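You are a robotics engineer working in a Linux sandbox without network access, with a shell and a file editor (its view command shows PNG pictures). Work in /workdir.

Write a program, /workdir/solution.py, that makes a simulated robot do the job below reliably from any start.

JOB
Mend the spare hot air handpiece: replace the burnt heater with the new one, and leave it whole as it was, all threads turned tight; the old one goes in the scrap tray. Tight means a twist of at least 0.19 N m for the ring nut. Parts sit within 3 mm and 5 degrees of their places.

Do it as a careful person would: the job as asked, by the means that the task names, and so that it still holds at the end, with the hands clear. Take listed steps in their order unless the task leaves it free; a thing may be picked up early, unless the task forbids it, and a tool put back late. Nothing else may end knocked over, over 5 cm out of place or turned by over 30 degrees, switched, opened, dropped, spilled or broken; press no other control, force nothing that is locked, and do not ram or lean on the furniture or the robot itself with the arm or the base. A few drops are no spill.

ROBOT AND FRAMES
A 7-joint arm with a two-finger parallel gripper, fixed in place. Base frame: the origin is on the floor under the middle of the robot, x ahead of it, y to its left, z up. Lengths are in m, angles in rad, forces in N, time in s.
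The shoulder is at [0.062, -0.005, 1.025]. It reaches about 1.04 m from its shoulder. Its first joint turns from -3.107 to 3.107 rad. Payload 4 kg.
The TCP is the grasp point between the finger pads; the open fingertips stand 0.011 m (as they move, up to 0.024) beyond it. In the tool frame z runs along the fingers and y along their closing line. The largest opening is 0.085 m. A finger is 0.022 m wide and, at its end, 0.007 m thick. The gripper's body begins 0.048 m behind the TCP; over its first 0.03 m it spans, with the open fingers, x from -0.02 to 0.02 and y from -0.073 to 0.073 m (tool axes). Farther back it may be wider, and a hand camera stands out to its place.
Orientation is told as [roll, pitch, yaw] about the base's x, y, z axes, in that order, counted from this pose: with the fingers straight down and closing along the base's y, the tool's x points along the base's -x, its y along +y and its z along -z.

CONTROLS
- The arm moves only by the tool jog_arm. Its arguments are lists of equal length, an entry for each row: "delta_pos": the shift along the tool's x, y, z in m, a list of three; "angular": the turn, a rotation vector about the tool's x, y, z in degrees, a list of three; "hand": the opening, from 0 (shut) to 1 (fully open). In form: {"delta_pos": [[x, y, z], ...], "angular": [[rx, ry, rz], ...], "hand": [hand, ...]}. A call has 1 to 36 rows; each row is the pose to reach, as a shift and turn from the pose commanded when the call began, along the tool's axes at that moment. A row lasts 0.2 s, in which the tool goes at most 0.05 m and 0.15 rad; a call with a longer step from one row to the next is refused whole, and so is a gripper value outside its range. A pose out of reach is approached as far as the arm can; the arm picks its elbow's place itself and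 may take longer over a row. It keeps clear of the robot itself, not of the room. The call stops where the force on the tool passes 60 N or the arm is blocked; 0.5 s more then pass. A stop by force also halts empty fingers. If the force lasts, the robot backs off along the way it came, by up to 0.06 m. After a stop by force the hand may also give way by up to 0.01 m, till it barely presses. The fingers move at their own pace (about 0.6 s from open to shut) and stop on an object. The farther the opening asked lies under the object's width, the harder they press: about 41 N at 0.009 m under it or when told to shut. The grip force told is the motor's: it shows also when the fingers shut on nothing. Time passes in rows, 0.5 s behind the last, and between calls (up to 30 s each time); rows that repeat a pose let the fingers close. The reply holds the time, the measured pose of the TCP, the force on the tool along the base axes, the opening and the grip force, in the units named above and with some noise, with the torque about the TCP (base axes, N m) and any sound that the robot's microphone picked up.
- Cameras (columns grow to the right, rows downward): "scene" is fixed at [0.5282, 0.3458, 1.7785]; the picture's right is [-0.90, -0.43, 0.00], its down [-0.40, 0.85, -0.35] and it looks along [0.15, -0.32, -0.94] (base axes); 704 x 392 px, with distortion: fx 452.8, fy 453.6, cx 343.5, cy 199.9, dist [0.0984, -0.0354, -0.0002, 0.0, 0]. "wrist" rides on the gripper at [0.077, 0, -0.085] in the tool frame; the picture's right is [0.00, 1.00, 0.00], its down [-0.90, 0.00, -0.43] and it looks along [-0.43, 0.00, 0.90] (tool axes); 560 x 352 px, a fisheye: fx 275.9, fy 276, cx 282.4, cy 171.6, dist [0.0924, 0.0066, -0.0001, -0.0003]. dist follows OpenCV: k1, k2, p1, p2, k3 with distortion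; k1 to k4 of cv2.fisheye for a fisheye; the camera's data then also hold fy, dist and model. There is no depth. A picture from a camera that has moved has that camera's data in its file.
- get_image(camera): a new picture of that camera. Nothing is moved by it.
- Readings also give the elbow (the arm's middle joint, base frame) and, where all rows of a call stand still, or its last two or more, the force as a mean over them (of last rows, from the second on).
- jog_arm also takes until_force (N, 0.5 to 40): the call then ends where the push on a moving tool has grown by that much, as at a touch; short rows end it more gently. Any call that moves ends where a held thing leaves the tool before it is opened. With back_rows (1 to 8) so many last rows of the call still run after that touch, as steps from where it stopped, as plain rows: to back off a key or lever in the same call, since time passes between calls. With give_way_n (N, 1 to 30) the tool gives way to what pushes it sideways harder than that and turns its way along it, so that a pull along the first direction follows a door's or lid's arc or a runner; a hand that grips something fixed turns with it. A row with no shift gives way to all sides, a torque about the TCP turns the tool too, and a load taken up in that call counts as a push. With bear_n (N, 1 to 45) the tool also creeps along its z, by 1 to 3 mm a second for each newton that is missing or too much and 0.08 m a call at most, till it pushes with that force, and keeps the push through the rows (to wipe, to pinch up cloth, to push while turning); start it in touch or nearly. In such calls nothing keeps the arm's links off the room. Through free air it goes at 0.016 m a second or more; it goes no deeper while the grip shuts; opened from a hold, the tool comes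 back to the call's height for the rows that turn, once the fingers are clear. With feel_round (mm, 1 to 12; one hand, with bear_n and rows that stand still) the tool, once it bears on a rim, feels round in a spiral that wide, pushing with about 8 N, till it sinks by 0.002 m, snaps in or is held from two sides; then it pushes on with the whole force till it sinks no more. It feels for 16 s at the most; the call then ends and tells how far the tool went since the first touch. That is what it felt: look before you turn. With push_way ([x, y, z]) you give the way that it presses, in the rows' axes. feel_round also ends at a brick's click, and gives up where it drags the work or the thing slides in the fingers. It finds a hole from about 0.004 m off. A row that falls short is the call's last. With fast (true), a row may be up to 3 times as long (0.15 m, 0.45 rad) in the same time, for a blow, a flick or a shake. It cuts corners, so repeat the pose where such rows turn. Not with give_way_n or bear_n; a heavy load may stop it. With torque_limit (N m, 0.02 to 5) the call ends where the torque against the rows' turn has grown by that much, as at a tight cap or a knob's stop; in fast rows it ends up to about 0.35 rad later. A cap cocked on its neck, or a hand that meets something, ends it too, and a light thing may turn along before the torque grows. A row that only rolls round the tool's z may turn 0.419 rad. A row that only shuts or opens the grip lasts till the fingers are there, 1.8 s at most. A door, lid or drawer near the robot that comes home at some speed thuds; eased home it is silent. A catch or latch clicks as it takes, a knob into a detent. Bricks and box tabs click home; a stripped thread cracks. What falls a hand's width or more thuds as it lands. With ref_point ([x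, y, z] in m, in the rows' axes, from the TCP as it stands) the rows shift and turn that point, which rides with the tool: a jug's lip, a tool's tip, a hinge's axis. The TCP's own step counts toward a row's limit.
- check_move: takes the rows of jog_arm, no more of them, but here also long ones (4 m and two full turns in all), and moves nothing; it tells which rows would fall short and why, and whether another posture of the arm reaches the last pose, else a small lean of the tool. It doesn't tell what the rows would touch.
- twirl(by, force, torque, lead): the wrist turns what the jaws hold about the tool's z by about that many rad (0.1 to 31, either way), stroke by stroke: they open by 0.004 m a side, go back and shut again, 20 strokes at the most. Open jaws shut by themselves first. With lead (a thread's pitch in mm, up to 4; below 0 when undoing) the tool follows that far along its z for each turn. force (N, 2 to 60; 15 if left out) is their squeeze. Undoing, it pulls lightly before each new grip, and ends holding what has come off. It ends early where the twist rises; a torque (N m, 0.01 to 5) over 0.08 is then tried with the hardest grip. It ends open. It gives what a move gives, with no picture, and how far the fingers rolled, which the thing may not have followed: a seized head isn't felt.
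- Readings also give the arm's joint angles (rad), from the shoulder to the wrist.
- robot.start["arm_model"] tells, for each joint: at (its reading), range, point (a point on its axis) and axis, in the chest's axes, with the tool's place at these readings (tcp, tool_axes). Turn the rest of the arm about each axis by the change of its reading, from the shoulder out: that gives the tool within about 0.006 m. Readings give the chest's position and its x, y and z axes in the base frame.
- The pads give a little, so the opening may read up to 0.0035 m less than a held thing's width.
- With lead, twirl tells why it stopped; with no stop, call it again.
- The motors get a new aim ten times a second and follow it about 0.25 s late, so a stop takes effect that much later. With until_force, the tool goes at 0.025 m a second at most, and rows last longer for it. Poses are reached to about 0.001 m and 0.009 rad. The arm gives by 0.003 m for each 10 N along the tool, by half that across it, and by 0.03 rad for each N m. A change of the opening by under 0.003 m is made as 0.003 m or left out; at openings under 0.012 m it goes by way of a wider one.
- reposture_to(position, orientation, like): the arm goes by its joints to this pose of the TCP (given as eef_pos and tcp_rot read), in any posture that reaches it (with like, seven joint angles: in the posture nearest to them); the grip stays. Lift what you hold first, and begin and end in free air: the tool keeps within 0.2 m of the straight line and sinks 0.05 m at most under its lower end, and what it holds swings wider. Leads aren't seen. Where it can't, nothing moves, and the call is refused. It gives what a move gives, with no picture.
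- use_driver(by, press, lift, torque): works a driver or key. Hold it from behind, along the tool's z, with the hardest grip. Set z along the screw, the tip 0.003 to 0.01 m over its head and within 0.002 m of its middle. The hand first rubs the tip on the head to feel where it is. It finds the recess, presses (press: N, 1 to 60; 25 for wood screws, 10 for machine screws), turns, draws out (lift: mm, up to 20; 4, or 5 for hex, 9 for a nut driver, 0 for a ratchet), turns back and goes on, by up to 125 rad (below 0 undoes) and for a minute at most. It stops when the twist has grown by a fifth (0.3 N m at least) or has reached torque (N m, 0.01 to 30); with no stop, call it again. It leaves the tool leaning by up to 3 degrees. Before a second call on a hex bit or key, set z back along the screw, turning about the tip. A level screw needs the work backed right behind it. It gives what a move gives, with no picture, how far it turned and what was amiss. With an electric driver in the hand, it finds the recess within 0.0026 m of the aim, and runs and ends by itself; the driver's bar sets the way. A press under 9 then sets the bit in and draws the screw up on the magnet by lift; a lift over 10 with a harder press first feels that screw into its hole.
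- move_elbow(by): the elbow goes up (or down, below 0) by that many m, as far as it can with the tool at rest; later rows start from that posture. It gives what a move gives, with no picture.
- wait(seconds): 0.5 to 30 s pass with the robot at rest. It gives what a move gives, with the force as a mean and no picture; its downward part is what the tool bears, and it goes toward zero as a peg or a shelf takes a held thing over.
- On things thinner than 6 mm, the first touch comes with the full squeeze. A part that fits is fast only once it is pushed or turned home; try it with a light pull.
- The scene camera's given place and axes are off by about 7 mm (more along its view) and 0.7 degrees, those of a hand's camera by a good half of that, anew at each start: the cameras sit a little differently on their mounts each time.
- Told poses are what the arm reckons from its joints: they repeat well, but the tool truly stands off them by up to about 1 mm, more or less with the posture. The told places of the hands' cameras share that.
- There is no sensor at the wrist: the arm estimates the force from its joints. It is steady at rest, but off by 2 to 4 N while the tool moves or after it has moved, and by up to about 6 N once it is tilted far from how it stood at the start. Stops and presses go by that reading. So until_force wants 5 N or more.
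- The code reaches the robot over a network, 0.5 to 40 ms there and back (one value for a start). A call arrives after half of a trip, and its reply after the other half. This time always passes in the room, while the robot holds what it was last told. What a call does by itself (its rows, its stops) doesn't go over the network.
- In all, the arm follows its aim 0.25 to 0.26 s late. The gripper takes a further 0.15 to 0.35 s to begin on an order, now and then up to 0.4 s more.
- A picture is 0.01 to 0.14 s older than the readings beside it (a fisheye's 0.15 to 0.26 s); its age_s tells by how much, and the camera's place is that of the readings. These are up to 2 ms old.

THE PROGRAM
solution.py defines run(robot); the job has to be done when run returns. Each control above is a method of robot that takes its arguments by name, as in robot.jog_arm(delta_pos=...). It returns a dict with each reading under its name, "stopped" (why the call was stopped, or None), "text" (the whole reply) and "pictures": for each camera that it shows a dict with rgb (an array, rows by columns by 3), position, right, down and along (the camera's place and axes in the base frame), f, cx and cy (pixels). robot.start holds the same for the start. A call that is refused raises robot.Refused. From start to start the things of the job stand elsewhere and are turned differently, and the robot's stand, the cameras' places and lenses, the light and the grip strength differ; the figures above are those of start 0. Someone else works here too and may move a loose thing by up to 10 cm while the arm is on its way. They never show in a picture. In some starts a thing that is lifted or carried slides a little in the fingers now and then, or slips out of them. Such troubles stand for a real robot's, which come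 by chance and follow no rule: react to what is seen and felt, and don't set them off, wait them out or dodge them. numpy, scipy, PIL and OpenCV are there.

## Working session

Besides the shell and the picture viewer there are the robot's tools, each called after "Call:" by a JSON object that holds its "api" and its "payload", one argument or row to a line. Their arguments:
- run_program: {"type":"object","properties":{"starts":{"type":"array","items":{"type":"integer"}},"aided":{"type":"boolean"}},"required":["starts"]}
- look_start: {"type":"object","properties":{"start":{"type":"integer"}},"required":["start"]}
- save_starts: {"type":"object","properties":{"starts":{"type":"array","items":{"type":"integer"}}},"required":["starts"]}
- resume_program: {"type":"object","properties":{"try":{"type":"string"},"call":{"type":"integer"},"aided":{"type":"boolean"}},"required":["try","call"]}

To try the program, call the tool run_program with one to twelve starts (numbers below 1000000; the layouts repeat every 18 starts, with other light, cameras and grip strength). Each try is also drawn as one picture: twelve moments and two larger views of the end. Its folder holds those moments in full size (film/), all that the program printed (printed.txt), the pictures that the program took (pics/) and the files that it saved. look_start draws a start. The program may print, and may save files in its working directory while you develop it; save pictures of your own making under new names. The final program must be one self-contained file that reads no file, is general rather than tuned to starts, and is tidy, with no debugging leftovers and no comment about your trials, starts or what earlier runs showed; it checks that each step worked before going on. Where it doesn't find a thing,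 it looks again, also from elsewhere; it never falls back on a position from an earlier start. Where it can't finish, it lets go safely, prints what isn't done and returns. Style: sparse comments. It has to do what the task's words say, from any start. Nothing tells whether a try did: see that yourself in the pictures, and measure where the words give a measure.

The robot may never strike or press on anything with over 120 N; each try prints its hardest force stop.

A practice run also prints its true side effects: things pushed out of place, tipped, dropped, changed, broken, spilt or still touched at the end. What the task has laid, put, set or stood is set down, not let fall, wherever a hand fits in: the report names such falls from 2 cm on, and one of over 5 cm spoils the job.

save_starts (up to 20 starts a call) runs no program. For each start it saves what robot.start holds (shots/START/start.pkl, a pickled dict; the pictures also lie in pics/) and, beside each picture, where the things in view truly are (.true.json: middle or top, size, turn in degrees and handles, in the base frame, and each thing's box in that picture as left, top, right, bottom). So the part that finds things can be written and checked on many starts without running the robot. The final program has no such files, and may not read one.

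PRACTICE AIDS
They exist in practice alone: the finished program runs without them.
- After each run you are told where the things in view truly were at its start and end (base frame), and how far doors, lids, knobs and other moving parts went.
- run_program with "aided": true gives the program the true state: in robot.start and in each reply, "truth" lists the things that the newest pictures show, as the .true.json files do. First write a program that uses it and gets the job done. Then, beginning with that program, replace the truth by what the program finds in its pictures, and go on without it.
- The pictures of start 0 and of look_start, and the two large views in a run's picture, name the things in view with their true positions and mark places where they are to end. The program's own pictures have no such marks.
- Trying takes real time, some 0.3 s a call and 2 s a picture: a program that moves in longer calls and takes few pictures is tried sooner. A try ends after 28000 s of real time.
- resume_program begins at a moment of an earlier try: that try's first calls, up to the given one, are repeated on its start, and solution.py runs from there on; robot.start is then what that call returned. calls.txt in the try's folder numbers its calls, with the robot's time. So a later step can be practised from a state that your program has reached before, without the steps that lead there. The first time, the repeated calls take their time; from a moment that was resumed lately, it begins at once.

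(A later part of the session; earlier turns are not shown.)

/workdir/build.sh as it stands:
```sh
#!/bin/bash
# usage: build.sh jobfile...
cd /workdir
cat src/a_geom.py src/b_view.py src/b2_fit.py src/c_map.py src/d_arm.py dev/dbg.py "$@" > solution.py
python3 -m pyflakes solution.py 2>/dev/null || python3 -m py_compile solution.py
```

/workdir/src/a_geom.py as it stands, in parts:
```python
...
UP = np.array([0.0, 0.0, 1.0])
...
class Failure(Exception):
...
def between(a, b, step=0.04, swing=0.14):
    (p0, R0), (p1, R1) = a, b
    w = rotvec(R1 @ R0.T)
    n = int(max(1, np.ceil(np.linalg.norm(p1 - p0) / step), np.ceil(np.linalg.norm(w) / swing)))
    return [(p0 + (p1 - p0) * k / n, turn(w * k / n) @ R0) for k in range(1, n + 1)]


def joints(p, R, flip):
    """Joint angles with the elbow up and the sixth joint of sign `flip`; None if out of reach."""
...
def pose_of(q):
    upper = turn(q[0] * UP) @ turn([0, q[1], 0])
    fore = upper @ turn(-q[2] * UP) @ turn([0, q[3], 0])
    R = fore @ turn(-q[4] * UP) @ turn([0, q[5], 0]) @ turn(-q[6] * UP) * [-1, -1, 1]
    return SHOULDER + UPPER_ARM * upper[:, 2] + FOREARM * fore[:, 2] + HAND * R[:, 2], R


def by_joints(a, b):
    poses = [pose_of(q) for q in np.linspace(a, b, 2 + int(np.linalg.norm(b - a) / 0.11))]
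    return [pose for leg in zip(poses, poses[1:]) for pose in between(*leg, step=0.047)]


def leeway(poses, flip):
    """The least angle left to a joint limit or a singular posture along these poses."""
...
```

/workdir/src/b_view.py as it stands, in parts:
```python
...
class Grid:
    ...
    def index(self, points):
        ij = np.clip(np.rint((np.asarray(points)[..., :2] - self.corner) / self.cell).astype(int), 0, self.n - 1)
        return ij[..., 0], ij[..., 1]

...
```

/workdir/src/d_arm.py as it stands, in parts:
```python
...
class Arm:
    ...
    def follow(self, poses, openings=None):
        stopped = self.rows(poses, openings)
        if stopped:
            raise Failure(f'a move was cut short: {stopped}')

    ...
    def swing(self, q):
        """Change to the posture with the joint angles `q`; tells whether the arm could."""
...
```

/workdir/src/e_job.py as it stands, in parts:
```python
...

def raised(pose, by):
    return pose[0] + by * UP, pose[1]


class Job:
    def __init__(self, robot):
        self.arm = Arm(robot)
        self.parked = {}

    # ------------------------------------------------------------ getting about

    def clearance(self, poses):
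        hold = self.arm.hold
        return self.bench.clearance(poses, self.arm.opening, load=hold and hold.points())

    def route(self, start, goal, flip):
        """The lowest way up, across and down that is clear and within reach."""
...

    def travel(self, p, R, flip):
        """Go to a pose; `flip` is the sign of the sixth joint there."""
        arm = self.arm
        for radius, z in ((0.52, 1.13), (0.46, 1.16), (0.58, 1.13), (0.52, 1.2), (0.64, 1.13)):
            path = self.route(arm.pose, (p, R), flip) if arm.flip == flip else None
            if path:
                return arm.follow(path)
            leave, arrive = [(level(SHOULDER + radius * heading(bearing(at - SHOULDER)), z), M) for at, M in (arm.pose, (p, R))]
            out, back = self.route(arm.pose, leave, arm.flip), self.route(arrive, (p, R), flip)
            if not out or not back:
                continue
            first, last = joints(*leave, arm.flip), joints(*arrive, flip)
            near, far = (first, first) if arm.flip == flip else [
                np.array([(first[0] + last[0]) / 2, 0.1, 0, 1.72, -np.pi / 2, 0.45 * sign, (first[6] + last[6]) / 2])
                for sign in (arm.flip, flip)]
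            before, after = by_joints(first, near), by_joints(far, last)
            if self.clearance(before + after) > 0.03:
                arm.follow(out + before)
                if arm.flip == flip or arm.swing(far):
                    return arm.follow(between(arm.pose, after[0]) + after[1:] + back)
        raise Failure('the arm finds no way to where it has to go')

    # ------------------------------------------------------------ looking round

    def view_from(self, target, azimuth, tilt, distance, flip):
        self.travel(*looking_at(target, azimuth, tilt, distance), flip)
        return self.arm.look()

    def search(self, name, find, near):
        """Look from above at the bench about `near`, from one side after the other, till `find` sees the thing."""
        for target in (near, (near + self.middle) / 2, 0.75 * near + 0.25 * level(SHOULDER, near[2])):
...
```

```bash
cd /workdir && python3 - <<'EOF'
p='src/e_job.py'; s=open(p).read()
a=s.index('    def travel(self, p, R, flip):'); b=s.index('    # ------------------------------------------------------------ looking round')
s=s[:a]+'''    def travel(self, p, R, flip):
        """Go to a pose; `flip` is the sign of the sixth joint there. If need be the way leads up and by the joints."""
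        arm = self.arm
        for lean in (0, 0.12, 0.25, 0.4, 0.6):
            path = self.route(arm.pose, (p, R), flip) if arm.flip == flip else None
            if path:
                return arm.follow(path)
            out, back = way_up(arm.pose, arm.flip), way_up((p, R), flip)[::-1]
            first, last = joints(*out[-1], arm.flip), joints(*back[0], flip)
            if first is None or last is None:
                break
            leave, arrive = first - lean * np.eye(7)[1], last - lean * np.eye(7)[1]
            near, far = (leave, leave) if arm.flip == flip else [
                np.array([(first[0] + last[0]) / 2, 0.1, 0, 1.72, -np.pi / 2, 0.45 * sign, (first[6] + last[6]) / 2])
                for sign in (arm.flip, flip)]
            before, after = by_joints(first, leave, near), by_joints(far, arrive, last)
            if self.clearance(before + after) > min(0.03, self.clearance([out[-1], back[0]]) - 0.003):
                arm.follow(out + before)
                if arm.flip == flip or arm.swing(far):
                    return arm.follow(between(arm.pose, after[0]) + after[1:] + back[1:])
        raise Failure('the arm finds no way to where it has to go')

'''+s[b:]
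s=s.replace('''def raised(pose, by):
    return pose[0] + by * UP, pose[1]
''','''def raised(pose, by):
    return pose[0] + by * UP, pose[1]


def way_up(pose, flip):
    poses = [pose]
    while poses[-1][0][2] < 1.08 and leeway([raised(poses[-1], 0.03)], flip) > -0.03:
        poses.append(raised(poses[-1], 0.03))
    return poses
''')
open(p,'w').write(s)
p='src/a_geom.py'; s=open(p).read()
s=s.replace('''def by_joints(a, b):
    poses = [pose_of(q) for q in np.linspace(a, b, 2 + int(np.linalg.norm(b - a) / 0.11))]
''','''def by_joints(*stops):
    """Poses along straight lines between the joint angles `stops`."""
    poses = [pose_of(stops[0])] + [pose_of(q) for a, b in zip(stops, stops[1:])
                                   for q in np.linspace(a, b, 2 + int(np.linalg.norm(b - a) / 0.11))[1:]]
''')
open(p,'w').write(s)
EOF
./build.sh src/e_job.py && for s in 0 100 200; do python3 dev/mock.py $s | cut -c1-190; done
```

```text
0 0 ok t 326 cpu 2 least -0.03 flips 4 relay 0 r 0.83  grip (95, -10, np.float64(0.0)) 0.027 0.041  grip (95, -10, np.float64(0.0)) 0.027 0.041
1 1 ok t 332 cpu 2 least 0.05 flips 4 relay 0 r 0.70  grip (85, 0, np.float64(0.0)) 0.027 0.041  grip (85, 0, np.float64(0.0)) 0.027 0.041
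2 2 ok t 358 cpu 3 least 0.02 flips 4 relay 1 r 0.67  grip (95, -15, np.float64(0.0)) 0.027 0.041  grip (95, -15, np.float64(0.0)) 0.027 0.041  grip (85, 0, np.float64(0.0)) 0.027 0.041  gri
3 3 ok t 331 cpu 2 least 0.04 flips 4 relay 0 r 0.65  grip (85, 0, np.float64(0.0)) 0.027 0.041  grip (85, 0, np.float64(0.0)) 0.027 0.041
4 4 ok t 344 cpu 2 least 0.04 flips 4 relay 0 r 0.52  grip (85, 0, np.float64(0.0)) 0.027 0.041  grip (85, 0, np.float64(0.0)) 0.027 0.041
5 5 ok t 318 cpu 2 least 0.01 flips 4 relay 0 r 0.80  grip (75, 0, np.float64(0.0)) 0.027 0.041  grip (75, 0, np.float64(0.0)) 0.027 0.041
6 6 ok t 333 cpu 2 least 0.04 flips 4 relay 0 r 0.50  grip (90, 0, np.float64(0.0)) 0.027 0.035  grip (90, 0, np.float64(0.0)) 0.027 0.035
7 7 ok t 339 cpu 2 least 0.01 flips 4 relay 0 r 0.69  grip (85, 0, np.float64(0.0)) 0.027 0.041  grip (85, 0, np.float64(0.0)) 0.027 0.041
8 8 FAIL the hand cannot get at the new heater in trial>do>fit_new_heater>pick_heater>study_heater><lambda>>heater_grip t 178 cpu 2 least 0.04 flips 3 relay 0 r 0.61 
9 9 ok t 343 cpu 2 least -0.01 flips 4 relay 0 r 0.76  grip (90, 0, np.float64(0.0)) 0.027 0.041  grip (90, 0, np.float64(0.0)) 0.027 0.041
10 10 ok t 342 cpu 2 least 0.02 flips 4 relay 0 r 0.86  grip (80, 0, np.float64(0.0)) 0.027 0.047  grip (80, 0, np.float64(0.0)) 0.027 0.047
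11 11 ok t 343 cpu 2 least 0.04 flips 4 relay 0 r 0.51  grip (85, 0, np.float64(0.0)) 0.027 0.041  grip (85, 0, np.float64(0.0)) 0.027 0.041
12 12 ok t 328 cpu 2 least 0.04 flips 4 relay 0 r 0.57  grip (85, 0, np.float64(0.0)) 0.027 0.041  grip (85, 0, np.float64(0.0)) 0.027 0.041
13 13 ok t 341 cpu 3 least -0.01 flips 4 relay 1 r 0.74  grip (110, -10, np.float64(0.0)) 0.027 0.041  grip (110, -10, np.float64(0.0)) 0.027 0.041  grip (85, 0, np.float64(0.0)) 0.027 0.035
14 14 ok t 363 cpu 3 least -0.02 flips 4 relay 1 r 0.70  grip (95, 15, np.float64(0.0)) 0.027 0.035  grip (95, 15, np.float64(0.0)) 0.027 0.035  grip (85, 0, np.float64(0.0)) 0.027 0.041  gr
15 15 ok t 319 cpu 2 least 0.01 flips 4 relay 0 r 0.74  grip (85, 0, np.float64(0.0)) 0.027 0.041  grip (85, 0, np.float64(0.0)) 0.027 0.041
16 16 ok t 362 cpu 3 least 0.03 flips 4 relay 1 r 0.81  grip (100, 0, np.float64(0.0)) 0.027 0.041  grip (100, 0, np.float64(0.0)) 0.027 0.041  grip (90, 0, np.float64(0.0)) 0.027 0.035  gri
17 17 ok t 316 cpu 2 least 0.04 flips 4 relay 0 r 0.66  grip (85, 0, np.float64(0.0)) 0.027 0.041  grip (85, 0, np.float64(0.0)) 0.027 0.041
0 100 ok t 328 cpu 2 least -0.02 flips 4 relay 0 r 0.83  grip (75, 0, np.float64(0.0)) 0.027 0.041  grip (75, 0, np.float64(0.0)) 0.027 0.041
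1 101 ok t 352 cpu 3 least 0.02 flips 4 relay 1 r 0.70  grip (75, -10, np.float64(0.0)) 0.027 0.041  grip (75, -10, np.float64(0.0)) 0.027 0.041  grip (85, 0, np.float64(0.0)) 0.027 0.041  g
2 102 FAIL the new heater does not go into its socket in trial>do>fit_new_heater t 311 cpu 5 least 0.04 flips 3 relay 6 r 0.67  grip (115, 0, np.float64(0.0)) 0.027 0.041  grip (115, 0, np.f
3 103 ok t 332 cpu 2 least 0.04 flips 4 relay 0 r 0.65  grip (85, 0, np.float64(0.0)) 0.027 0.041  grip (85, 0, np.float64(0.0)) 0.027 0.041
4 104 ok t 342 cpu 2 least 0.04 flips 4 relay 0 r 0.52  grip (85, 0, np.float64(0.0)) 0.027 0.041  grip (85, 0, np.float64(0.0)) 0.027 0.041
5 105 ok t 320 cpu 2 least 0.02 flips 4 relay 0 r 0.80  grip (95, -5, np.float64(0.0)) 0.027 0.041  grip (95, -5, np.float64(0.0)) 0.027 0.041
6 106 ok t 343 cpu 2 least -0.02 flips 4 relay 0 r 0.50  grip (85, 5, np.float64(0.0)) 0.027 0.041  grip (85, 5, np.float64(0.0)) 0.027 0.041
7 107 ok t 340 cpu 2 least 0.02 flips 4 relay 0 r 0.69  grip (85, 0, np.float64(0.0)) 0.027 0.041  grip (85, 0, np.float64(0.0)) 0.027 0.041
8 108 FAIL the hand cannot get at the new heater in trial>do>fit_new_heater>pick_heater>study_heater><lambda>>heater_grip t 178 cpu 2 least 0.04 flips 3 relay 0 r 0.61 
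9 109 ok t 334 cpu 2 least 0.03 flips 4 relay 0 r 0.76  grip (95, 0, np.float64(0.0)) 0.027 0.041  grip (95, 0, np.float64(0.0)) 0.027 0.041
10 110 ok t 341 cpu 2 least 0.00 flips 4 relay 0 r 0.86  grip (80, 0, np.float64(0.0)) 0.027 0.047  grip (80, 0, np.float64(0.0)) 0.027 0.047
11 111 ok t 342 cpu 2 least 0.04 flips 4 relay 0 r 0.51  grip (85, 0, np.float64(0.0)) 0.027 0.041  grip (85, 0, np.float64(0.0)) 0.027 0.041
12 112 ok t 330 cpu 2 least 0.04 flips 4 relay 0 r 0.57  grip (85, 0, np.float64(0.0)) 0.027 0.041  grip (85, 0, np.float64(0.0)) 0.027 0.041
13 113 ok t 333 cpu 2 least 0.03 flips 4 relay 0 r 0.74  grip (95, 0, np.float64(0.0)) 0.027 0.035  grip (95, 0, np.float64(0.0)) 0.027 0.035
14 114 ok t 342 cpu 2 least 0.02 flips 4 relay 0 r 0.70  grip (85, 0, np.float64(0.0)) 0.027 0.041  grip (85, 0, np.float64(0.0)) 0.027 0.041
15 115 ok t 319 cpu 2 least 0.05 flips 4 relay 0 r 0.74  grip (85, 0, np.float64(0.0)) 0.027 0.041  grip (85, 0, np.float64(0.0)) 0.027 0.041
16 116 ok t 332 cpu 2 least 0.03 flips 4 relay 0 r 0.81  grip (85, 0, np.float64(0.0)) 0.027 0.041  grip (85, 0, np.float64(0.0)) 0.027 0.041
17 117 ok t 316 cpu 2 least 0.04 flips 4 relay 0 r 0.66  grip (85, 0, np.float64(0.0)) 0.027 0.041  grip (85, 0, np.float64(0.0)) 0.027 0.041
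0 200 ok t 326 cpu 2 least -0.02 flips 4 relay 0 r 0.83  grip (95, -10, np.float64(0.0)) 0.027 0.041  grip (95, -10, np.float64(0.0)) 0.027 0.041
1 201 ok t 333 cpu 2 least -0.00 flips 4 relay 0 r 0.70  grip (85, 0, np.float64(0.0)) 0.027 0.041  grip (85, 0, np.float64(0.0)) 0.027 0.041
2 202 ok t 359 cpu 3 least 0.04 flips 4 relay 1 r 0.67  grip (90, -15, np.float64(0.0)) 0.027 0.041  grip (90, -15, np.float64(0.0)) 0.027 0.041  grip (85, 0, np.float64(0.0)) 0.027 0.041  g
3 203 ok t 342 cpu 2 least 0.04 flips 4 relay 0 r 0.65  grip (85, 0, np.float64(0.0)) 0.027 0.041  grip (85, 0, np.float64(0.0)) 0.027 0.041
4 204 ok t 332 cpu 2 least 0.04 flips 4 relay 0 r 0.52  grip (85, 0, np.float64(0.0)) 0.027 0.041  grip (85, 0, np.float64(0.0)) 0.027 0.041
5 205 ok t 318 cpu 2 least 0.05 flips 4 relay 0 r 0.80  grip (85, 0, np.float64(0.0)) 0.027 0.041  grip (85, 0, np.float64(0.0)) 0.027 0.041
6 206 ok t 343 cpu 2 least 0.04 flips 4 relay 0 r 0.50  grip (85, 0, np.float64(0.0)) 0.027 0.041  grip (85, 0, np.float64(0.0)) 0.027 0.041
7 207 ok t 332 cpu 2 least 0.04 flips 4 relay 0 r 0.69  grip (85, 0, np.float64(0.0)) 0.027 0.041  grip (85, 0, np.float64(0.0)) 0.027 0.041
8 208 ok t 365 cpu 3 least -0.02 flips 4 relay 1 r 0.61  grip (80, -15, np.float64(0.0)) 0.027 0.047  grip (80, -15, np.float64(0.0)) 0.027 0.047  grip (85, 0, np.float64(0.0)) 0.027 0.041  
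9 209 ok t 337 cpu 2 least -0.02 flips 4 relay 0 r 0.76  grip (85, 0, np.float64(0.0)) 0.027 0.041  grip (85, 0, np.float64(0.0)) 0.027 0.041
10 210 ok t 371 cpu 3 least 0.02 flips 4 relay 1 r 0.86  grip (90, -15, np.float64(0.0)) 0.027 0.041  grip (90, -15, np.float64(0.0)) 0.027 0.041  grip (85, 0, np.float64(0.0)) 0.027 0.041  
11 211 ok t 338 cpu 2 least 0.04 flips 4 relay 0 r 0.51  grip (85, 0, np.float64(0.0)) 0.027 0.041  grip (85, 0, np.float64(0.0)) 0.027 0.041
12 212 ok t 318 cpu 2 least 0.04 flips 4 relay 0 r 0.57  grip (85, 0, np.float64(0.0)) 0.027 0.041  grip (85, 0, np.float64(0.0)) 0.027 0.041
13 213 ok t 323 cpu 2 least -0.02 flips 4 relay 0 r 0.74  grip (85, 0, np.float64(0.0)) 0.027 0.041  grip (85, 0, np.float64(0.0)) 0.027 0.041
14 214 ok t 330 cpu 2 least 0.03 flips 4 relay 0 r 0.70  grip (85, 0, np.float64(0.0)) 0.027 0.041  grip (85, 0, np.float64(0.0)) 0.027 0.041
15 215 ok t 319 cpu 2 least -0.01 flips 4 relay 0 r 0.74  grip (85, 5, np.float64(0.0)) 0.027 0.053  grip (85, 5, np.float64(0.0)) 0.027 0.053
16 216 ok t 342 cpu 2 least 0.02 flips 4 relay 0 r 0.81  grip (85, 0, np.float64(0.0)) 0.027 0.041  grip (85, 0, np.float64(0.0)) 0.027 0.041
17 217 ok t 316 cpu 2 least 0.04 flips 4 relay 0 r 0.66  grip (85, 0, np.float64(0.0)) 0.027 0.041  grip (85, 0, np.float64(0.0)) 0.027 0.041
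```

Call:
{"api": "run_program", "payload": {
  "starts": [36,41,44,38],
  "aided": true
}}

```text
start 36: the program ran to its end; ended at 204 s after 96 calls; force stops 0; side effects: none; picture: runs/024_start36/film.png
truly, at the start (base frame, m): steel barrel middle [0.701, -0.057, 0.896], turned -135.0 degrees; heat guard middle [0.701, -0.057, 0.879], turned -135.0 degrees; new heater middle [0.831, 0.002, 0.749], turned -107.0 degrees; ring nut middle [0.701, -0.057, 0.849], turned -135.0 degrees; air nozzle middle [0.701, -0.057, 0.953], turned -135.0 degrees; scrap top [0.754, 0.154, 0.744], turned -113.0 degrees
truly, at the end (base frame, m): steel barrel middle [0.6, -0.139, 0.791], turned -144.0 degrees; heat guard middle [0.6, -0.14, 0.783], turned -56.0 degrees; new heater middle [0.831, 0.002, 0.749], turned -107.0 degrees; ring nut middle [0.6, -0.139, 0.752], turned -56.0 degrees; air nozzle middle [0.6, -0.139, 0.848], turned -144.0 degrees; burnt heater middle [0.701, -0.058, 0.88], turned -134.0 degrees; scrap top [0.754, 0.154, 0.744], turned -113.0 degrees; scrap tray middle [0.754, 0.154, 0.755], turned -113.0 degrees; heater stand middle [0.856, 0.07, 0.748], turned -135.0 degrees; leaflet middle [0.817, -0.267, 0.873], turned -144.0 degrees
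Not done: the fingers did not close on the sleeve

start 41: the program ran to its end; ended at 793 s after 591 calls; force stops 0; side effects: none; picture: runs/024_start41/film.png
truly, at the start (base frame, m): steel barrel middle [0.665, 0.049, 0.896], turned -135.0 degrees; heat guard middle [0.665, 0.049, 0.879], turned -135.0 degrees; new heater middle [0.798, 0.07, 0.749], turned 57.0 degrees; ring nut middle [0.665, 0.049, 0.849], turned -135.0 degrees; air nozzle middle [0.665, 0.049, 0.953], turned -135.0 degrees; scrap top [0.711, 0.221, 0.744], turned -140.0 degrees
truly, at the end (base frame, m): steel barrel middle [0.666, 0.049, 0.896], turned -135.0 degrees; heat guard middle [0.665, 0.049, 0.879], turned -114.0 degrees; ring nut middle [0.665, 0.049, 0.849], turned -107.0 degrees; air nozzle middle [0.666, 0.049, 0.953], turned -135.0 degrees; burnt heater middle [0.715, 0.221, 0.753], turned 138.0 degrees; scrap top [0.711, 0.221, 0.744], turned -140.0 degrees; scrap tray middle [0.711, 0.221, 0.755], turned -140.0 degrees; heater stand middle [0.821, 0.176, 0.748], turned -135.0 degrees; leaflet middle [0.896, -0.082, 0.873], turned -140.0 degrees

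start 44: the program ran to its end; ended at 281 s after 141 calls; force stops 0; side effects: hw burnt is still touched; picture: runs/024_start44/film.png
truly, at the start (base frame, m): steel barrel middle [0.63, -0.057, 0.896], turned -135.0 degrees; heat guard middle [0.63, -0.057, 0.879], turned -135.0 degrees; new heater middle [0.595, -0.125, 0.755], turned -173.0 degrees; ring nut middle [0.63, -0.057, 0.849], turned -135.0 degrees; air nozzle middle [0.63, -0.057, 0.953], turned -135.0 degrees; scrap top [0.708, 0.141, 0.744], turned -132.0 degrees
truly, at the end (base frame, m): mica sleeve middle [0.469, -0.017, 0.771], turned -132.0 degrees; air guide middle [0.469, -0.017, 0.805], turned -132.0 degrees; steel barrel middle [0.771, -0.058, 0.791], turned -134.0 degrees; heat guard middle [0.771, -0.058, 0.783], turned -84.0 degrees; new heater middle [0.595, -0.125, 0.755], turned -173.0 degrees; ring nut middle [0.771, -0.058, 0.752], turned -84.0 degrees; air nozzle middle [0.771, -0.058, 0.848], turned -134.0 degrees; burnt heater middle [0.713, 0.142, 0.83], turned 131.0 degrees; scrap top [0.708, 0.141, 0.744], turned -132.0 degrees; scrap tray middle [0.708, 0.141, 0.755], turned -132.0 degrees; heater stand middle [0.786, 0.07, 0.748], turned -135.0 degrees; blue tape gun middle [0.947, 0.311, 0.769], turned -35.0 degrees; leaflet middle [0.807, -0.28, 0.873], turned -147.0 degrees
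Not done: the scrap tray does not stay in its place

start 38: the program ran to its end; ended at 274 s after 141 calls; force stops 0; side effects: hw burnt is still touched; picture: runs/024_start38/film.png
truly, at the start (base frame, m): steel barrel middle [0.63, -0.057, 0.896], turned -135.0 degrees; heat guard middle [0.63, -0.057, 0.879], turned -135.0 degrees; new heater middle [0.667, 0.019, 0.749], turned 49.0 degrees; ring nut middle [0.63, -0.057, 0.849], turned -135.0 degrees; air nozzle middle [0.63, -0.057, 0.953], turned -135.0 degrees; scrap top [0.659, 0.164, 0.744], turned -118.0 degrees; scrap tray middle [0.659, 0.164, 0.755], turned -118.0 degrees
truly, at the end (base frame, m): mica sleeve middle [0.489, -0.056, 0.771], turned -137.0 degrees; air guide middle [0.489, -0.056, 0.805], turned -137.0 degrees; steel barrel middle [0.529, -0.136, 0.791], turned -146.0 degrees; heat guard middle [0.529, -0.136, 0.783], turned -111.0 degrees; new heater middle [0.667, 0.019, 0.749], turned 49.0 degrees; ring nut middle [0.529, -0.136, 0.752], turned -111.0 degrees; air nozzle middle [0.529, -0.136, 0.848], turned -146.0 degrees; burnt heater middle [0.663, 0.167, 0.83], turned 149.0 degrees; scrap top [0.659, 0.164, 0.744], turned -118.0 degrees; scrap tray middle [0.659, 0.164, 0.755], turned -118.0 degrees; heater stand middle [0.786, 0.07, 0.748], turned -135.0 degrees; blue tape gun middle [0.947, 0.311, 0.769], turned -35.0 degrees; leaflet middle [0.816, -0.202, 0.873], turned -126.0 degrees
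Not done: the scrap tray does not stay in its place
```

```bash
cd /workdir && for s in 36 44 38; do echo == $s; cut -c1-260 runs/024_start$s/log.txt; done
```

```text
== 36
   posture 21.5 [-0.243  0.127 -0.483  1.705 -1.525  0.382  0.171] [ 0.1864  0.102   0.      1.7174 -1.5714  0.4476  0.1726]
[  36.3|05] handpiece [ 0.7014 -0.0558  0.74  ] [ 0.0028  0.0009 -0.0092  0.0072  0.0027  0.0013] 0.8464 new heater [0.831, 0.002, 0.749] 93; ring nut [0.701, -0.057, 0.849] 0; scrap tray [0.754, 0.154, 0.755] 0
[  36.3|05] heater Lying(middle=array([0.831 , 0.0035, 0.749 ]), axis=array([-0.9647,  0.2588, -0.0488]), agreement=np.float64(1.0)) tray (array([0.7534, 0.1522, 0.74  ]), np.float64(1.1868238913561442))
[  36.3|05] arc 95.0 185.0
[  50.1|05] centre [ 0.7014 -0.0543  0.74  ] [-0.0302  1.4681]
[  67.0|05] centre [ 0.7014 -0.0543  0.74  ] [-0.0374  0.032 ]
[ 100.6|05] centre [ 0.7014 -0.0543  0.74  ] [0.0282 0.0276]
[ 144.7|05] undone 3.0 risen 0.0001 30.3
[ 155.1|05] undone 3.25 risen 0.0048 31.0
[ 155.1|05] centre [ 0.7013 -0.0543  0.74  ] [-0.0726 -0.0018]
[ 155.1|05] mount [ 0.002   0.0003 -0.01    0.009   0.0028 -0.0007]
[ 171.8|06] SLID take steel barrel [-0.   2.2  2.2] tilt -0.1 0.0243
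   !! 173.3 heard: pop [0.6987, -0.053, 0.9326] 0.024
   !! 176.4 heard: snap [0.6989, -0.0523, 1.0287] 0.024
[ 177.5|07] SLID draw_off steel barrel [-0.6  1.5  3. ] tilt -0.2 0.024
[ 177.5|07] park [ 0.6013 -0.1343  0.74  ] 125.0
[ 181.3|08] SLID park steel barrel [0.3 2.1 2.6] tilt -0.2 0.024
[ 184.9|08] stands [ 0.6011 -0.137   0.7402] [ 0.6005 -0.1361  0.7401] [-2.3, -3.6, 1.7]
[ 189.0|09] parked [ 1.64 -2.58  0.  ] 0.9169 steel barrel [0.6, -0.139, 0.791] 0
[ 201.4|09] FAIL the fingers did not close on the sleeve
== 44
[  34.7|05] handpiece [ 0.6299 -0.0562  0.74  ] [ 0.0004 -0.0039  0.0004 -0.0058  0.0006  0.001 ] 0.8601 new heater [0.595, -0.125, 0.755] 103; ring nut [0.63, -0.057, 0.849] 0; scrap tray [0.708, 0.141, 0.755] 0
[  34.7|05] heater Lying(middle=array([ 0.5935, -0.1233,  0.749 ]), axis=array([-0.9886, -0.1422, -0.0487]), agreement=np.float64(0.8571428571428571)) tray (array([0.7059, 0.1358, 0.74  ]), np.float64(0.8377580409572782))
[  34.7|05] arc 85.0 160.0
[  49.4|05] centre [ 0.6302 -0.0568  0.74  ] [ 0.2592 -0.6529]
[  65.1|05] centre [ 0.63   -0.0569  0.74  ] [-0.1876 -0.0531]
[  95.6|05] centre [ 0.63  -0.057  0.74 ] [ 0.0183 -0.0964]
[ 149.1|05] undone 2.9167 risen 0.0 36.3
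[ 158.2|05] undone 3.125 risen 0.0054 35.5
[ 158.2|05] centre [ 0.63  -0.057  0.74 ] [0.0305 0.0022]
[ 158.2|05] mount [-0.     -0.0035  0.0002 -0.0056  0.0035  0.0015]
[ 171.5|06] held take steel barrel [-0.  0.  0.] tilt -0.2 0.0246
[ 177.0|07] held draw_off steel barrel [ 0.2 -0.1 -0.2] tilt -0.2 0.0246
[ 177.0|07] park [ 0.77  -0.057  0.74 ] 125.0
[ 180.8|08] held park steel barrel [ 0.1 -0.1  0.8] tilt -0.2 0.0246
[ 184.3|08] stands [ 0.7713 -0.0579  0.7405] [ 0.7704 -0.0582  0.7403] [0.1, 1.1, 1.3]
[ 188.4|09] parked [ 1.1719 -1.4807  0.    ] 0.8957 steel barrel [0.771, -0.058, 0.791] 0
[ 194.9|10] held take mica sleeve [ 0.5 -0.3  0. ] tilt -0.3 0.0203
[ 199.8|11] held draw_off mica sleeve [ 0.4 -0.3  0.6] tilt -0.3 0.0203
[ 199.8|11] park [ 0.47  -0.017  0.74 ] 125.0
[ 203.7|12] held park mica sleeve [ 0.4 -0.5  0.5] tilt -0.2 0.0203
[ 207.3|12] stands [ 0.4687 -0.0168  0.7398] [ 0.4686 -0.0169  0.7398] [1.3, 1.7, 1.0]
[ 211.5|13] parked [ 0.2286 -0.3286 -0.    ] 0.9764 mica sleeve [0.469, -0.017, 0.771] 0
[ 220.6|14] held take burnt heater [0.  0.1 0. ] tilt -0.1 0.0156
   !! 222.2 heard: pop [0.6226, -0.044, 0.8991] 0.0156
[ 224.3|15] held draw_off burnt heater [ 0.1 -0.1  0.3] tilt -0.2 0.0156
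   posture 241.5 [ 0.367  0.899  0.459  1.066 -0.476  1.157 -2.318] [ 0.1674  0.8744  0.      1.0559 -0.0789  1.096  -2.5441]
[ 243.4|16] held scrap_old_heater burnt heater [ 0.8 -0.4  1.8] tilt -0.8 0.0152
[ 243.4|16] tray None scrap tray [0.708, 0.141, 0.755] 0
[ 249.3|17] SLID search burnt heater [1.4 0.2 2.3] tilt -1.0 0.0152
[ 249.3|17] search scrap tray (array([0.7119, 0.1418, 0.74  ]), np.float64(0.8377580409572782))
[ 255.1|18] SLID scrap_old_heater burnt heater [ 0.7 -0.7  2.3] tilt -1.0 0.0152
[ 255.1|18] tray None scrap tray [0.708, 0.141, 0.755] 0
[ 261.0|19] SLID search burnt heater [ 1.2 -0.2  2.6] tilt -1.0 0.0152
[ 261.0|19] search scrap tray (array([0.7119, 0.1418, 0.74  ]), np.float64(0.8377580409572782))
[ 266.9|20] SLID scrap_old_heater burnt heater [ 0.6 -0.1  2.6] tilt -0.6 0.0152
[ 266.9|20] tray None scrap tray [0.708, 0.141, 0.755] 0
[ 272.7|21] SLID search burnt heater [-0.3  0.3  2.9] tilt 3.9 0.0152
[ 272.7|21] search scrap tray (array([0.7119, 0.1418, 0.74  ]), np.float64(0.8377580409572782))
[ 278.6|22] SLID scrap_old_heater burnt heater [-0.7 -0.4  3.5] tilt 3.2 0.0152
[ 278.6|22] tray None scrap tray [0.708, 0.141, 0.755] 0
[ 278.6|22] FAIL the scrap tray does not stay in its place
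[ 279.8|23] SLID run burnt heater [-0.7 -0.4  3.4] tilt 3.2 0.0152
[ 280.8|24] SLID run burnt heater [-0.7 -0.4  3.5] tilt 3.2 0.0152
== 38
   posture 20.5 [-0.154  0.117 -0.389  1.71  -1.538  0.401  0.12 ] [ 0.1943  0.0991  0.      1.7219 -1.5757  0.4496  0.1242]
[  35.1|05] handpiece [ 0.6295 -0.0568  0.74  ] [-0.0034 -0.004   0.0022 -0.0015 -0.0077  0.001 ] 0.8807 new heater [0.667, 0.019, 0.749] 93; ring nut [0.63, -0.057, 0.849] 0; scrap tray [0.659, 0.164, 0.755] 0
[  35.1|05] heater Lying(middle=array([0.6674, 0.0183, 0.749 ]), axis=array([ 0.6876, -0.7245, -0.0487]), agreement=np.float64(0.9285714285714286)) tray (array([0.6615, 0.1632, 0.74  ]), np.float64(1.0471975511965976))
[  35.1|05] arc 85.0 160.0
[  48.2|05] centre [ 0.6298 -0.0575  0.74  ] [ 0.2922 -0.6983]
[  63.7|05] centre [ 0.63   -0.0576  0.74  ] [ 0.1164 -0.05  ]
[  93.7|05] centre [ 0.6299 -0.0575  0.74  ] [-0.0267  0.0905]
[ 148.5|05] undone 2.9167 risen 0.0 36.9
[ 157.4|05] undone 3.125 risen 0.0054 36.8
[ 157.4|05] centre [ 0.63   -0.0576  0.74  ] [ 0.0272 -0.1398]
[ 157.4|05] mount [-0.004  -0.0044  0.0021 -0.002  -0.0039 -0.0008]
[ 169.9|06] held take steel barrel [-0.  -0.2 -0.5] tilt -0.2 0.0241
[ 175.5|07] held draw_off steel barrel [ 0.6 -0.4 -0.2] tilt -0.2 0.0241
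[ 175.5|07] park [ 0.53   -0.1376  0.74  ] 125.0
[ 179.3|08] held park steel barrel [-0.1 -0.4 -0.5] tilt -0.3 0.0241
[ 182.7|08] stands [ 0.5288 -0.1361  0.74  ] [ 0.5288 -0.1358  0.74  ] [-1.5, -0.6, -0.9]
[ 186.7|09] parked [ 1.     -2.3846 -0.    ] 0.8791 steel barrel [0.529, -0.136, 0.791] 0
[ 194.0|10] held take mica sleeve [ 0.5 -0.8 -1.4] tilt -0.1 0.0199
[ 198.6|11] held draw_off mica sleeve [ 0.4  0.4 -1.2] tilt -0.1 0.0199
[ 198.6|11] park [ 0.49   -0.0576  0.74  ] 125.0
[ 202.2|12] held park mica sleeve [ 0.7  0.1 -1.5] tilt -0.3 0.0199
[ 205.5|12] stands [ 0.4897 -0.0575  0.7399] [ 0.4896 -0.0575  0.7399] [2.8, -2.8, 0.8]
[ 209.5|13] parked [ 0.0205  0.5077 -0.    ] 0.9936 mica sleeve [0.489, -0.056, 0.771] 0
   !! 217.3 heard: pop [0.6223, -0.0445, 0.8866] 0.0157
[ 218.3|14] held take burnt heater [ 0.1 -0.6 -0.5] tilt -0.2 0.0157
[ 221.9|15] held draw_off burnt heater [ 0.3 -0.4 -0.6] tilt -0.2 0.0157
[ 239.3|16] held scrap_old_heater burnt heater [-0.7  0.6 -0.4] tilt 0.1 0.0157
[ 239.3|16] tray None scrap tray [0.659, 0.164, 0.755] 0
[ 244.7|17] held search burnt heater [-0.3 -0.9 -0.3] tilt -0.1 0.015
[ 244.7|17] search scrap tray (array([0.6645, 0.1632, 0.74  ]), np.float64(1.0471975511965976))
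[ 250.1|18] held scrap_old_heater burnt heater [-0.9  0.8  0.4] tilt -0.1 0.015
[ 250.1|18] tray None scrap tray [0.659, 0.164, 0.755] 0
[ 255.5|19] held search burnt heater [ 0.2 -0.4 -0.1] tilt -0.3 0.015
[ 255.5|19] search scrap tray (array([0.6645, 0.1632, 0.74  ]), np.float64(1.0471975511965976))
[ 260.9|20] held scrap_old_heater burnt heater [-0.9  1.1 -0.3] tilt 0.3 0.015
[ 260.9|20] tray None scrap tray [0.659, 0.164, 0.755] 0
[ 266.4|21] held search burnt heater [-0.7 -0.7 -0.6] tilt 0.0 0.015
[ 266.4|21] search scrap tray (array([0.6645, 0.1632, 0.74  ]), np.float64(1.0471975511965976))
[ 271.8|22] SLID scrap_old_heater burnt heater [-1.9  0.4  1.7] tilt 1.1 0.015
[ 271.8|22] tray None scrap tray [0.659, 0.164, 0.755] 0
[ 271.8|22] FAIL the scrap tray does not stay in its place
[ 272.9|23] SLID run burnt heater [-1.9  0.4  1.5] tilt 1.1 0.015
[ 273.9|24] SLID run burnt heater [-1.9  0.4  1.6] tilt 1.1 0.015
```

```bash
cd /workdir && cut -c1-230 runs/024_start41/log.txt | awk 'NR<=400' | sed -n 1,220p
```

```text
   posture 20.2 [ 0.021  0.122 -0.41   1.702 -1.518  0.394  0.126] [ 0.3867  0.1023  0.      1.7128 -1.5597  0.4469  0.1302]
[  34.8|05] handpiece [0.6657 0.0492 0.74  ] [ 0.001  -0.0005  0.0007 -0.0046  0.0121 -0.0005] 0.8869 new heater [0.798, 0.07, 0.749] 93; ring nut [0.665, 0.049, 0.849] 0; scrap tray [0.711, 0.221, 0.755] 0
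[  34.8|05] heater Lying(middle=array([0.7993, 0.0708, 0.749 ]), axis=array([ 0.5458,  0.8365, -0.049 ]), agreement=np.float64(0.9375)) tray (array([0.7137, 0.2172, 0.74  ]), np.float64(0.6981317007977318))
[  34.8|05] arc 90.0 170.0
[  48.2|05] centre [0.6652 0.0495 0.74  ] [-0.5512  0.2341]
[  63.3|05] centre [0.6652 0.0495 0.74  ] [0.0408 0.0098]
[  93.8|05] centre [0.6652 0.0493 0.74  ] [-0.0147 -0.1342]
[ 141.5|05] undone 2.8889 risen 0.0001 32.7
[ 151.6|05] undone 3.1111 risen 0.0054 31.1
[ 151.6|05] centre [0.6652 0.0495 0.74  ] [0.0085 0.1465]
[ 151.6|05] mount [ 0.0006 -0.0005  0.0003 -0.0057  0.0121  0.0009]
[ 168.4|06] held take steel barrel [0.1 0.3 0.2] tilt -0.0 0.0248
   !! 169.9 heard: pop [0.6607, 0.0537, 0.9327] 0.0248
   !! 173.0 heard: snap [0.6613, 0.0536, 1.0295] 0.0248
[ 174.1|07] held draw_off steel barrel [0.8 0.  0.3] tilt -0.0 0.0248
[ 174.1|07] park [ 0.5652 -0.0305  0.74  ] 125.0
[ 177.8|08] held park steel barrel [ 1.  -0.1  0.2] tilt -0.3 0.0248
[ 181.3|08] stands [ 0.5628 -0.029   0.7403] [ 0.5628 -0.029   0.7403] [1.2, -1.7, 1.0]
[ 185.6|09] parked [ 1.7895 -1.9368  0.    ] 0.9123 steel barrel [0.563, -0.03, 0.791] 0
[ 191.1|10] held take mica sleeve [ 0.5 -0.3 -0.5] tilt -0.2 0.0209
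[ 196.3|11] held draw_off mica sleeve [-0.1  0.   0.1] tilt -0.3 0.0205
[ 196.3|11] park [0.5052 0.0495 0.74  ] 125.0
[ 200.1|12] held park mica sleeve [ 0.5  0.  -1.1] tilt -0.1 0.0205
[ 203.5|12] stands [0.5052 0.0496 0.7401] [0.5048 0.049  0.7402] [1.9, -1.3, -0.2]
[ 207.6|13] parked [-0.4471  1.5294 -0.    ] 0.999 mica sleeve [0.504, 0.049, 0.771] 0
[ 214.9|14] held take burnt heater [-0.   0.3  0.2] tilt -0.1 0.0155
   !! 216.4 heard: pop [0.6546, 0.061, 0.8988] 0.0155
[ 218.5|15] held draw_off burnt heater [-0.   0.5  0. ] tilt -0.1 0.0155
[ 236.3|16] held scrap_old_heater burnt heater [ 0.6 -0.3 -0.9] tilt 0.1 0.0151
[ 236.3|16] tray (array([0.7017, 0.1992, 0.74  ]), np.float64(2.3736477827122884)) scrap tray [0.711, 0.221, 0.755] 0
   posture 238.8 [ 0.393  0.939  0.513  0.469 -0.501  1.672 -2.473] [ 0.284   0.9292  0.      0.4579 -0.0709  1.6356 -2.5896]
[ 251.0|17] SLID scrap_old_heater burnt heater [ 0.3 -0.4  2.2] tilt 2.2 0.0151
[ 251.0|17] tray (array([0.7017, 0.2172, 0.74  ]), np.float64(0.6981317007977318)) scrap tray [0.711, 0.221, 0.755] 0
[ 265.6|18] SLID scrap_old_heater burnt heater [0.5 0.2 2.4] tilt 1.8 0.0151
[ 265.6|18] tray None scrap tray [0.711, 0.221, 0.755] 0
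[ 271.5|19] SLID search burnt heater [-0.3  0.1  2.8] tilt 2.1 0.0151
[ 271.5|19] search scrap tray (array([0.7137, 0.2202, 0.74  ]), np.float64(0.6981317007977318))
[ 277.3|20] SLID scrap_old_heater burnt heater [ 0.4 -0.7  2.9] tilt 2.0 0.0151
[ 277.3|20] tray (array([0.7107, 0.2172, 0.74  ]), np.float64(0.6981317007977318)) scrap tray [0.711, 0.221, 0.755] 0
[ 281.7|20] laid [0.0015 0.0008 0.0039]
[ 286.2|21] laid new heater [0.798, 0.07, 0.749] 93; burnt heater [0.715, 0.221, 0.753] 93; scrap tray [0.711, 0.221, 0.755] 0
[ 286.2|21] grip (95, -5, np.float64(0.0)) 0.027 0.041
[ 300.6|23] study Lying(middle=array([0.7989, 0.0691, 0.749 ]), axis=array([ 0.547 ,  0.8357, -0.0489]), agreement=np.float64(0.7857142857142857)) new heater [0.798, 0.07, 0.749] 93
[ 300.6|23] fits Lying(middle=array([0.7984, 0.0695, 0.7491]), axis=array([ 0.5479,  0.8352, -0.0486]), agreement=np.float64(0.7626488095238095)) Lying(middle=array([0.798 , 0.0702, 0.7523]), axis=array([ 0.5486,  0.8346, -0.0504]
[ 300.6|23] grip (95, -5, np.float32(0.0)) 0.027 0.041
[ 312.4|23] at heater [-0.096   0.0017  0.1383] [-0.7, 1.3, 1.6]
[ 314.9|24] held pick_heater new heater [-0.6 -0.   0.1] tilt 0.2 0.0155
[ 317.7|25] held pick_heater new heater [-0.7  0.5 -0.3] tilt 0.2 0.0155
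[ 317.7|25] picked [-0.0406  0.      0.0142] 94.9057
[ 317.7|25] hold 0.0393 0.0062
[ 332.2|26] SLID put_in new heater [-1.1  0.3  1.5] tilt 4.9 0.0151
[ 336.5|26] hop [0. 0.] [  0.0892   0.2908 856.0361] False
[ 345.4|26] hop [-0.7 -0.1] [ -0.9308  -0.6897 855.9875] False
[ 349.3|26] hop [ 0.8 -0.1] [  0.8427   0.1129 855.8893] False
[ 357.3|26] hop [-0.7  0.1] [ -0.0014   0.742  855.9111] False
[ 364.0|26] hop [-0.9  0.1] [ -0.8197   0.206  855.9709] False
[ 370.8|26] hop [ 0.2 -0.4] [  0.699    0.1949 855.8683] False
[ 377.6|26] hop [ 0.  -0.5] [  0.8478  -0.6343 855.9532] False
[ 386.1|26] hop [-0.2 -0.4] [ -0.5327  -0.0661 855.8483] False
[ 390.7|26] hop [-1.7  0.1] [ -1.641    0.2745 856.0892] False
[ 394.5|26] hop [ 1.8 -0. ] [  2.3216  -0.4261 855.8179] False
[ 399.1|26] hop [1.6 0.3] [  1.7823   0.4551 855.7002] False
[ 403.8|26] hop [-0.  -0.6] [ -0.7916  -1.276  855.9891] False
[ 409.8|26] hop [ 0.1 -0.6] [  0.2503  -0.2301 855.9309] False
[ 415.8|26] hop [-1.9 -0.3] [ -1.7142  -0.8942 855.9714] False
[ 424.6|26] hop [-2.1  0.1] [ -2.294    0.3871 856.189 ] False
[ 433.4|26] hop [ 1.5 -0.4] [  1.4907   0.5055 855.9135] False
[ 439.4|26] hop [-1.   0.6] [ -1.0437   0.5987 856.0785] False
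[ 443.4|26] hop [ 1.4 -0.7] [  1.861   -0.3194 855.8002] False
[ 449.4|26] hop [ 0.2 -0.9] [  0.3223  -0.9692 855.8888] False
[ 456.7|26] hop [-0.7 -0.4] [ -0.581   -0.6493 855.9307] False
[ 461.4|26] hop [-2.5 -0.4] [ -2.0738  -0.5623 855.9888] False
[ 468.1|26] hop [0.3 0.9] [  0.333    0.8092 856.0008] False
[ 473.4|26] hop [ 1.3 -0.9] [  1.5035  -1.0839 856.0008] False
[ 480.1|26] hop [2.9 0.4] [  2.9067   0.31   855.4236] False
[ 484.9|26] hop [-3.1 -0.1] [ -2.9052  -0.1862 856.0361] False
[ 493.0|26] hop [-1.2  1.1] [ -1.2139   1.515  855.9306] False
[ 498.9|26] hop [-1.2  0.2] [ -1.2187   0.1071 855.6893] False
[ 505.0|26] hop [1.4 1.3] [  1.7773   0.8828 855.9536] False
[ 510.4|26] hop [ 0.8 -0.3] [  1.0975  -0.3327 855.6607] False
[ 519.1|26] hop [-2.5  1. ] [ -3.21     1.27   856.1133] False
[ 541.5|26] laid [0.0021 0.     0.0036]
[ 544.9|26] grip (85, 0, np.float64(0.0)) 0.027 0.041
[ 551.0|28] study Lying(middle=array([ 0.5485, -0.1078,  0.749 ]), axis=array([-0.7432, -0.6673, -0.0488]), agreement=np.float64(0.668154761904762)) new heater [0.548, -0.11, 0.749] 93
[ 551.0|28] fits Lying(middle=array([ 0.5489, -0.1085,  0.7491]), axis=array([-0.7337, -0.6778, -0.0483]), agreement=np.float64(0.5334821428571429)) Lying(middle=array([ 0.5483, -0.1096,  0.752 ]), axis=array([-0.7313, -0.6806,  0
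[ 551.0|28] grip (85, 0, np.float32(0.0)) 0.027 0.041
[ 560.4|28] at heater [-0.4957 -0.6179 -0.4021] [-3.0, 1.4, 1.2]
[ 563.0|29] SLID pick_heater new heater [0.4 0.1 3. ] tilt 5.6 0.0155
[ 565.6|30] SLID pick_heater new heater [ 0.1 -0.1  3. ] tilt 5.6 0.0151
[ 565.6|30] picked [-0.0417  0.      0.0158] 85.2294
[ 565.6|30] hold 0.0429 0.0116
[ 582.7|31] SLID put_in new heater [ 0.3 -0.3  3. ] tilt 4.9 0.0151
[ 589.5|31] hop [0. 0.] [  0.2158  -0.0564 847.5979] False
   !! 592.9 heard: snap [0.6562, 0.06, 0.8882] 0.0151
[ 592.9|31] pressed [-0.6411  0.5722 -0.4363] True
[ 599.7|32] fetch sleeve 0.13 [-0.1091  0.8727  0.    ] 0.9579 mica sleeve [0.504, 0.049, 0.771] 0
[ 602.4|33] fetch sleeve 0 [-0.3086  1.2857 -0.    ] 0.9984 mica sleeve [0.504, 0.049, 0.771] 0
[ 608.3|34] held take mica sleeve [ 0.5  0.6 -0.6] tilt -0.1 0.0205
[ 612.9|35] held put_in mica sleeve [ 0.4  0.2 -0.4] tilt 0.0 0.0205
[ 623.2|35] hop [0. 0.] [  0.2056   0.1951 857.8204] True
[ 628.8|36] back mica sleeve [0.665, 0.05, 0.89] 0; air guide [0.665, 0.05, 0.923] 0; new heater [0.665, 0.049, 0.88] 0
[ 631.6|37] fetch barrel 0.13 [ 2.0909 -3.2     0.    ] 0.8946 steel barrel [0.563, -0.03, 0.791] 0
[ 634.3|38] fetch barrel 0 [ 1.648 -2.096 -0.   ] 0.895 steel barrel [0.563, -0.03, 0.791] 0
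[ 644.6|39] held take steel barrel [-0.  -0.1  0.9] tilt -0.2 0.0248
[ 649.4|40] held put_in steel barrel [ 0.3 -0.2  0.4] tilt -0.1 0.0248
[ 661.5|40] hop [0. 0.] [ -0.6141  -0.1278 845.0976] True
[ 669.0|41] back steel barrel [0.666, 0.049, 0.896] 0; new heater [0.665, 0.049, 0.88] 0
[ 678.4|41] done 0.2222 None 0.39 -0.0611 32.8 0.8569
[ 685.9|41] done 0.4444 None 0.62 -0.0121 18.8 0.8545
[ 693.2|41] done 0.6667 None 0.35 0.015 18.6 0.8534
[ 700.3|41] done 0.8889 None 0.45 -0.0775 18.6 0.8527
[ 708.1|41] done 1.1111 None 0.21 -0.2715 19.2 0.8543
[ 716.3|41] done 1.3333 None 0.45 -0.0884 18.5 0.854
[ 724.9|41] done 1.5548 stopped 0.66 0.0 18.9 0.8535
[ 732.4|41] done 1.777 None 0.27 -0.1271 18.4 0.8525
[ 740.0|41] done 1.9993 None 0.46 -0.4601 18.1 0.8525
[ 747.2|41] done 2.2215 None 0.43 -0.2988 18.8 0.8519
[ 754.6|41] done 2.4437 None 0.31 -0.1161 17.8 0.8515
[ 762.2|41] done 2.6659 None 0.63 -0.2199 18.1 0.8513
[ 765.8|41] holds [[0.62, 0.75, 0.51, 0.48], [0.11, 0.07, -0.09, -0.07]]
[ 773.3|41] done 2.8882 None 0.38 -0.1271 18.5 0.8511
[ 776.9|41] holds [[0.55, 0.5, 0.36, 0.62], [-0.29, -0.12, -0.05, 0.06]]
[ 784.3|41] done 3.0073 stopped 0.4 0.0 19.7 0.8506
[ 787.9|41] holds [[0.53, 0.72, 0.81, 0.92], [1.2, 1.44, 1.2, 1.17]]
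[ 792.8|42] end steel barrel [0.666, 0.049, 0.896] 0; heat guard [0.665, 0.049, 0.879] 0; new heater [0.665, 0.049, 0.88] 0; ring nut [0.665, 0.049, 0.849] 0; air nozzle [0.666, 0.049, 0.953] 0; scrap tray [0.711, 0.221, 0.755] 0
```

```bash
cd /workdir && cat dev/mont.py dev/lib.py; ls runs/024_start36; python3 dev/mont.py runs 1.0 3 024_start36/06_take 024_start36/07_draw_off 024_start36/08_park 024_start36/09_park 024_start36/10_run 024_start36/11_run; sed -n 60,96p runs/024_start36/calls.txt | tr '\n' ';'
```

```text
import sys,pickle,numpy as np,cv2
from PIL import Image
# usage: mont.py out run scale cols names...
out,run,sc,cols=sys.argv[1],sys.argv[2],float(sys.argv[3]),int(sys.argv[4])
ims=[]
for n in sys.argv[5:]:
    im=np.array(Image.open(f'{run}/{n}').convert('RGB')) if n.endswith('.png') else pickle.load(open(f'{run}/{n}.pkl','rb'))['pic']['rgb']
    im=cv2.resize(im,(int(560*sc),int(352*sc)),interpolation=cv2.INTER_CUBIC); cv2.putText(im,n[-22:],(4,14),0,0.5,(255,0,0),1); ims.append(im)
while len(ims)%cols: ims.append(ims[0]*0)
Image.fromarray(np.vstack([np.hstack(ims[i:i+cols]) for i in range(0,len(ims),cols)])).save(f'tmp/{out}.png')
import pickle, glob, sys, time
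from PIL import Image
for f in ['a_geom','b_view','b2_fit','c_map']:
    exec(open(f'/workdir/src/{f}.py').read())
np.set_printoptions(precision=4, suppress=True, linewidth=170)
def load(path):
    d = pickle.load(open(path, 'rb'))
    v = View(d['pic'], (d['pos'], d['rot']), d['width']) if d['pic']['model'] == 'fisheye' else View(d['pic'])
    v.d = d
    return v
def draw(view, sets, sc=2):
    im = cv2.resize(view.rgb, None, fx=sc, fy=sc, interpolation=cv2.INTER_CUBIC)
    for uv, col in sets:
        for u in np.reshape(uv, (-1, 2)):
            if np.all(np.abs(u) < 5000): cv2.circle(im, tuple(np.int32(np.rint(((u + 0.5) * sc - 0.5) * 16))), 16, col, -1, cv2.LINE_AA, 4)
    return im
def sheet(ims, cols, name='m'):
    ims = list(ims)
    while len(ims) % cols: ims.append(ims[0] * 0)
    Image.fromarray(np.vstack([np.hstack(ims[i:i + cols]) for i in range(0, len(ims), cols)])).save(f'/workdir/tmp/{name}.png')
01_view_from.pkl
02_view_from.pkl
03_view_from.pkl
04_view_from.pkl
05_view_from.pkl
06_take.pkl
07_draw_off.pkl
08_park.pkl
09_park.pkl
10_run.pkl
11_run.pkl
calls.txt
film
film.png
log.txt
pics
printed.txt
solution.py
60 166.8 s jog_arm;61 167.6 s jog_arm;62 168.3 s jog_arm;63 169.0 s jog_arm;64 170.8 s jog_arm;65 171.8 s wait;66 171.8 s get_image;67 173.3 s jog_arm;68 176.4 s jog_arm;69 177.5 s wait;70 177.5 s get_image;71 180.3 s jog_arm;72 181.3 s wait;73 181.3 s get_image;74 183.4 s jog_arm;75 184.2 s jog_arm;76 184.9 s jog_arm;77 186.6 s jog_arm;78 187.9 s jog_arm;79 189.0 s wait;80 189.0 s get_image;81 190.8 s jog_arm;82 192.1 s jog_arm;83 192.8 s jog_arm;84 193.6 s jog_arm;85 194.3 s jog_arm;86 195.0 s jog_arm;87 195.7 s jog_arm;88 196.5 s jog_arm;89 197.2 s jog_arm;90 198.9 s jog_arm;91 200.1 s jog_arm;92 201.4 s jog_arm;93 202.4 s wait;94 202.4 s get_image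;95 203.5 s wait;96 203.5 s get_image;Traceback (most recent call last):
  File "/workdir/dev/mont.py", line 4, in <module>
    out,run,sc,cols=sys.argv[1],sys.argv[2],float(sys.argv[3]),int(sys.argv[4])
                                                               ~~~^^^^^^^^^^^^^
ValueError: invalid literal for int() with base 10: '024_start36/06_take'
```

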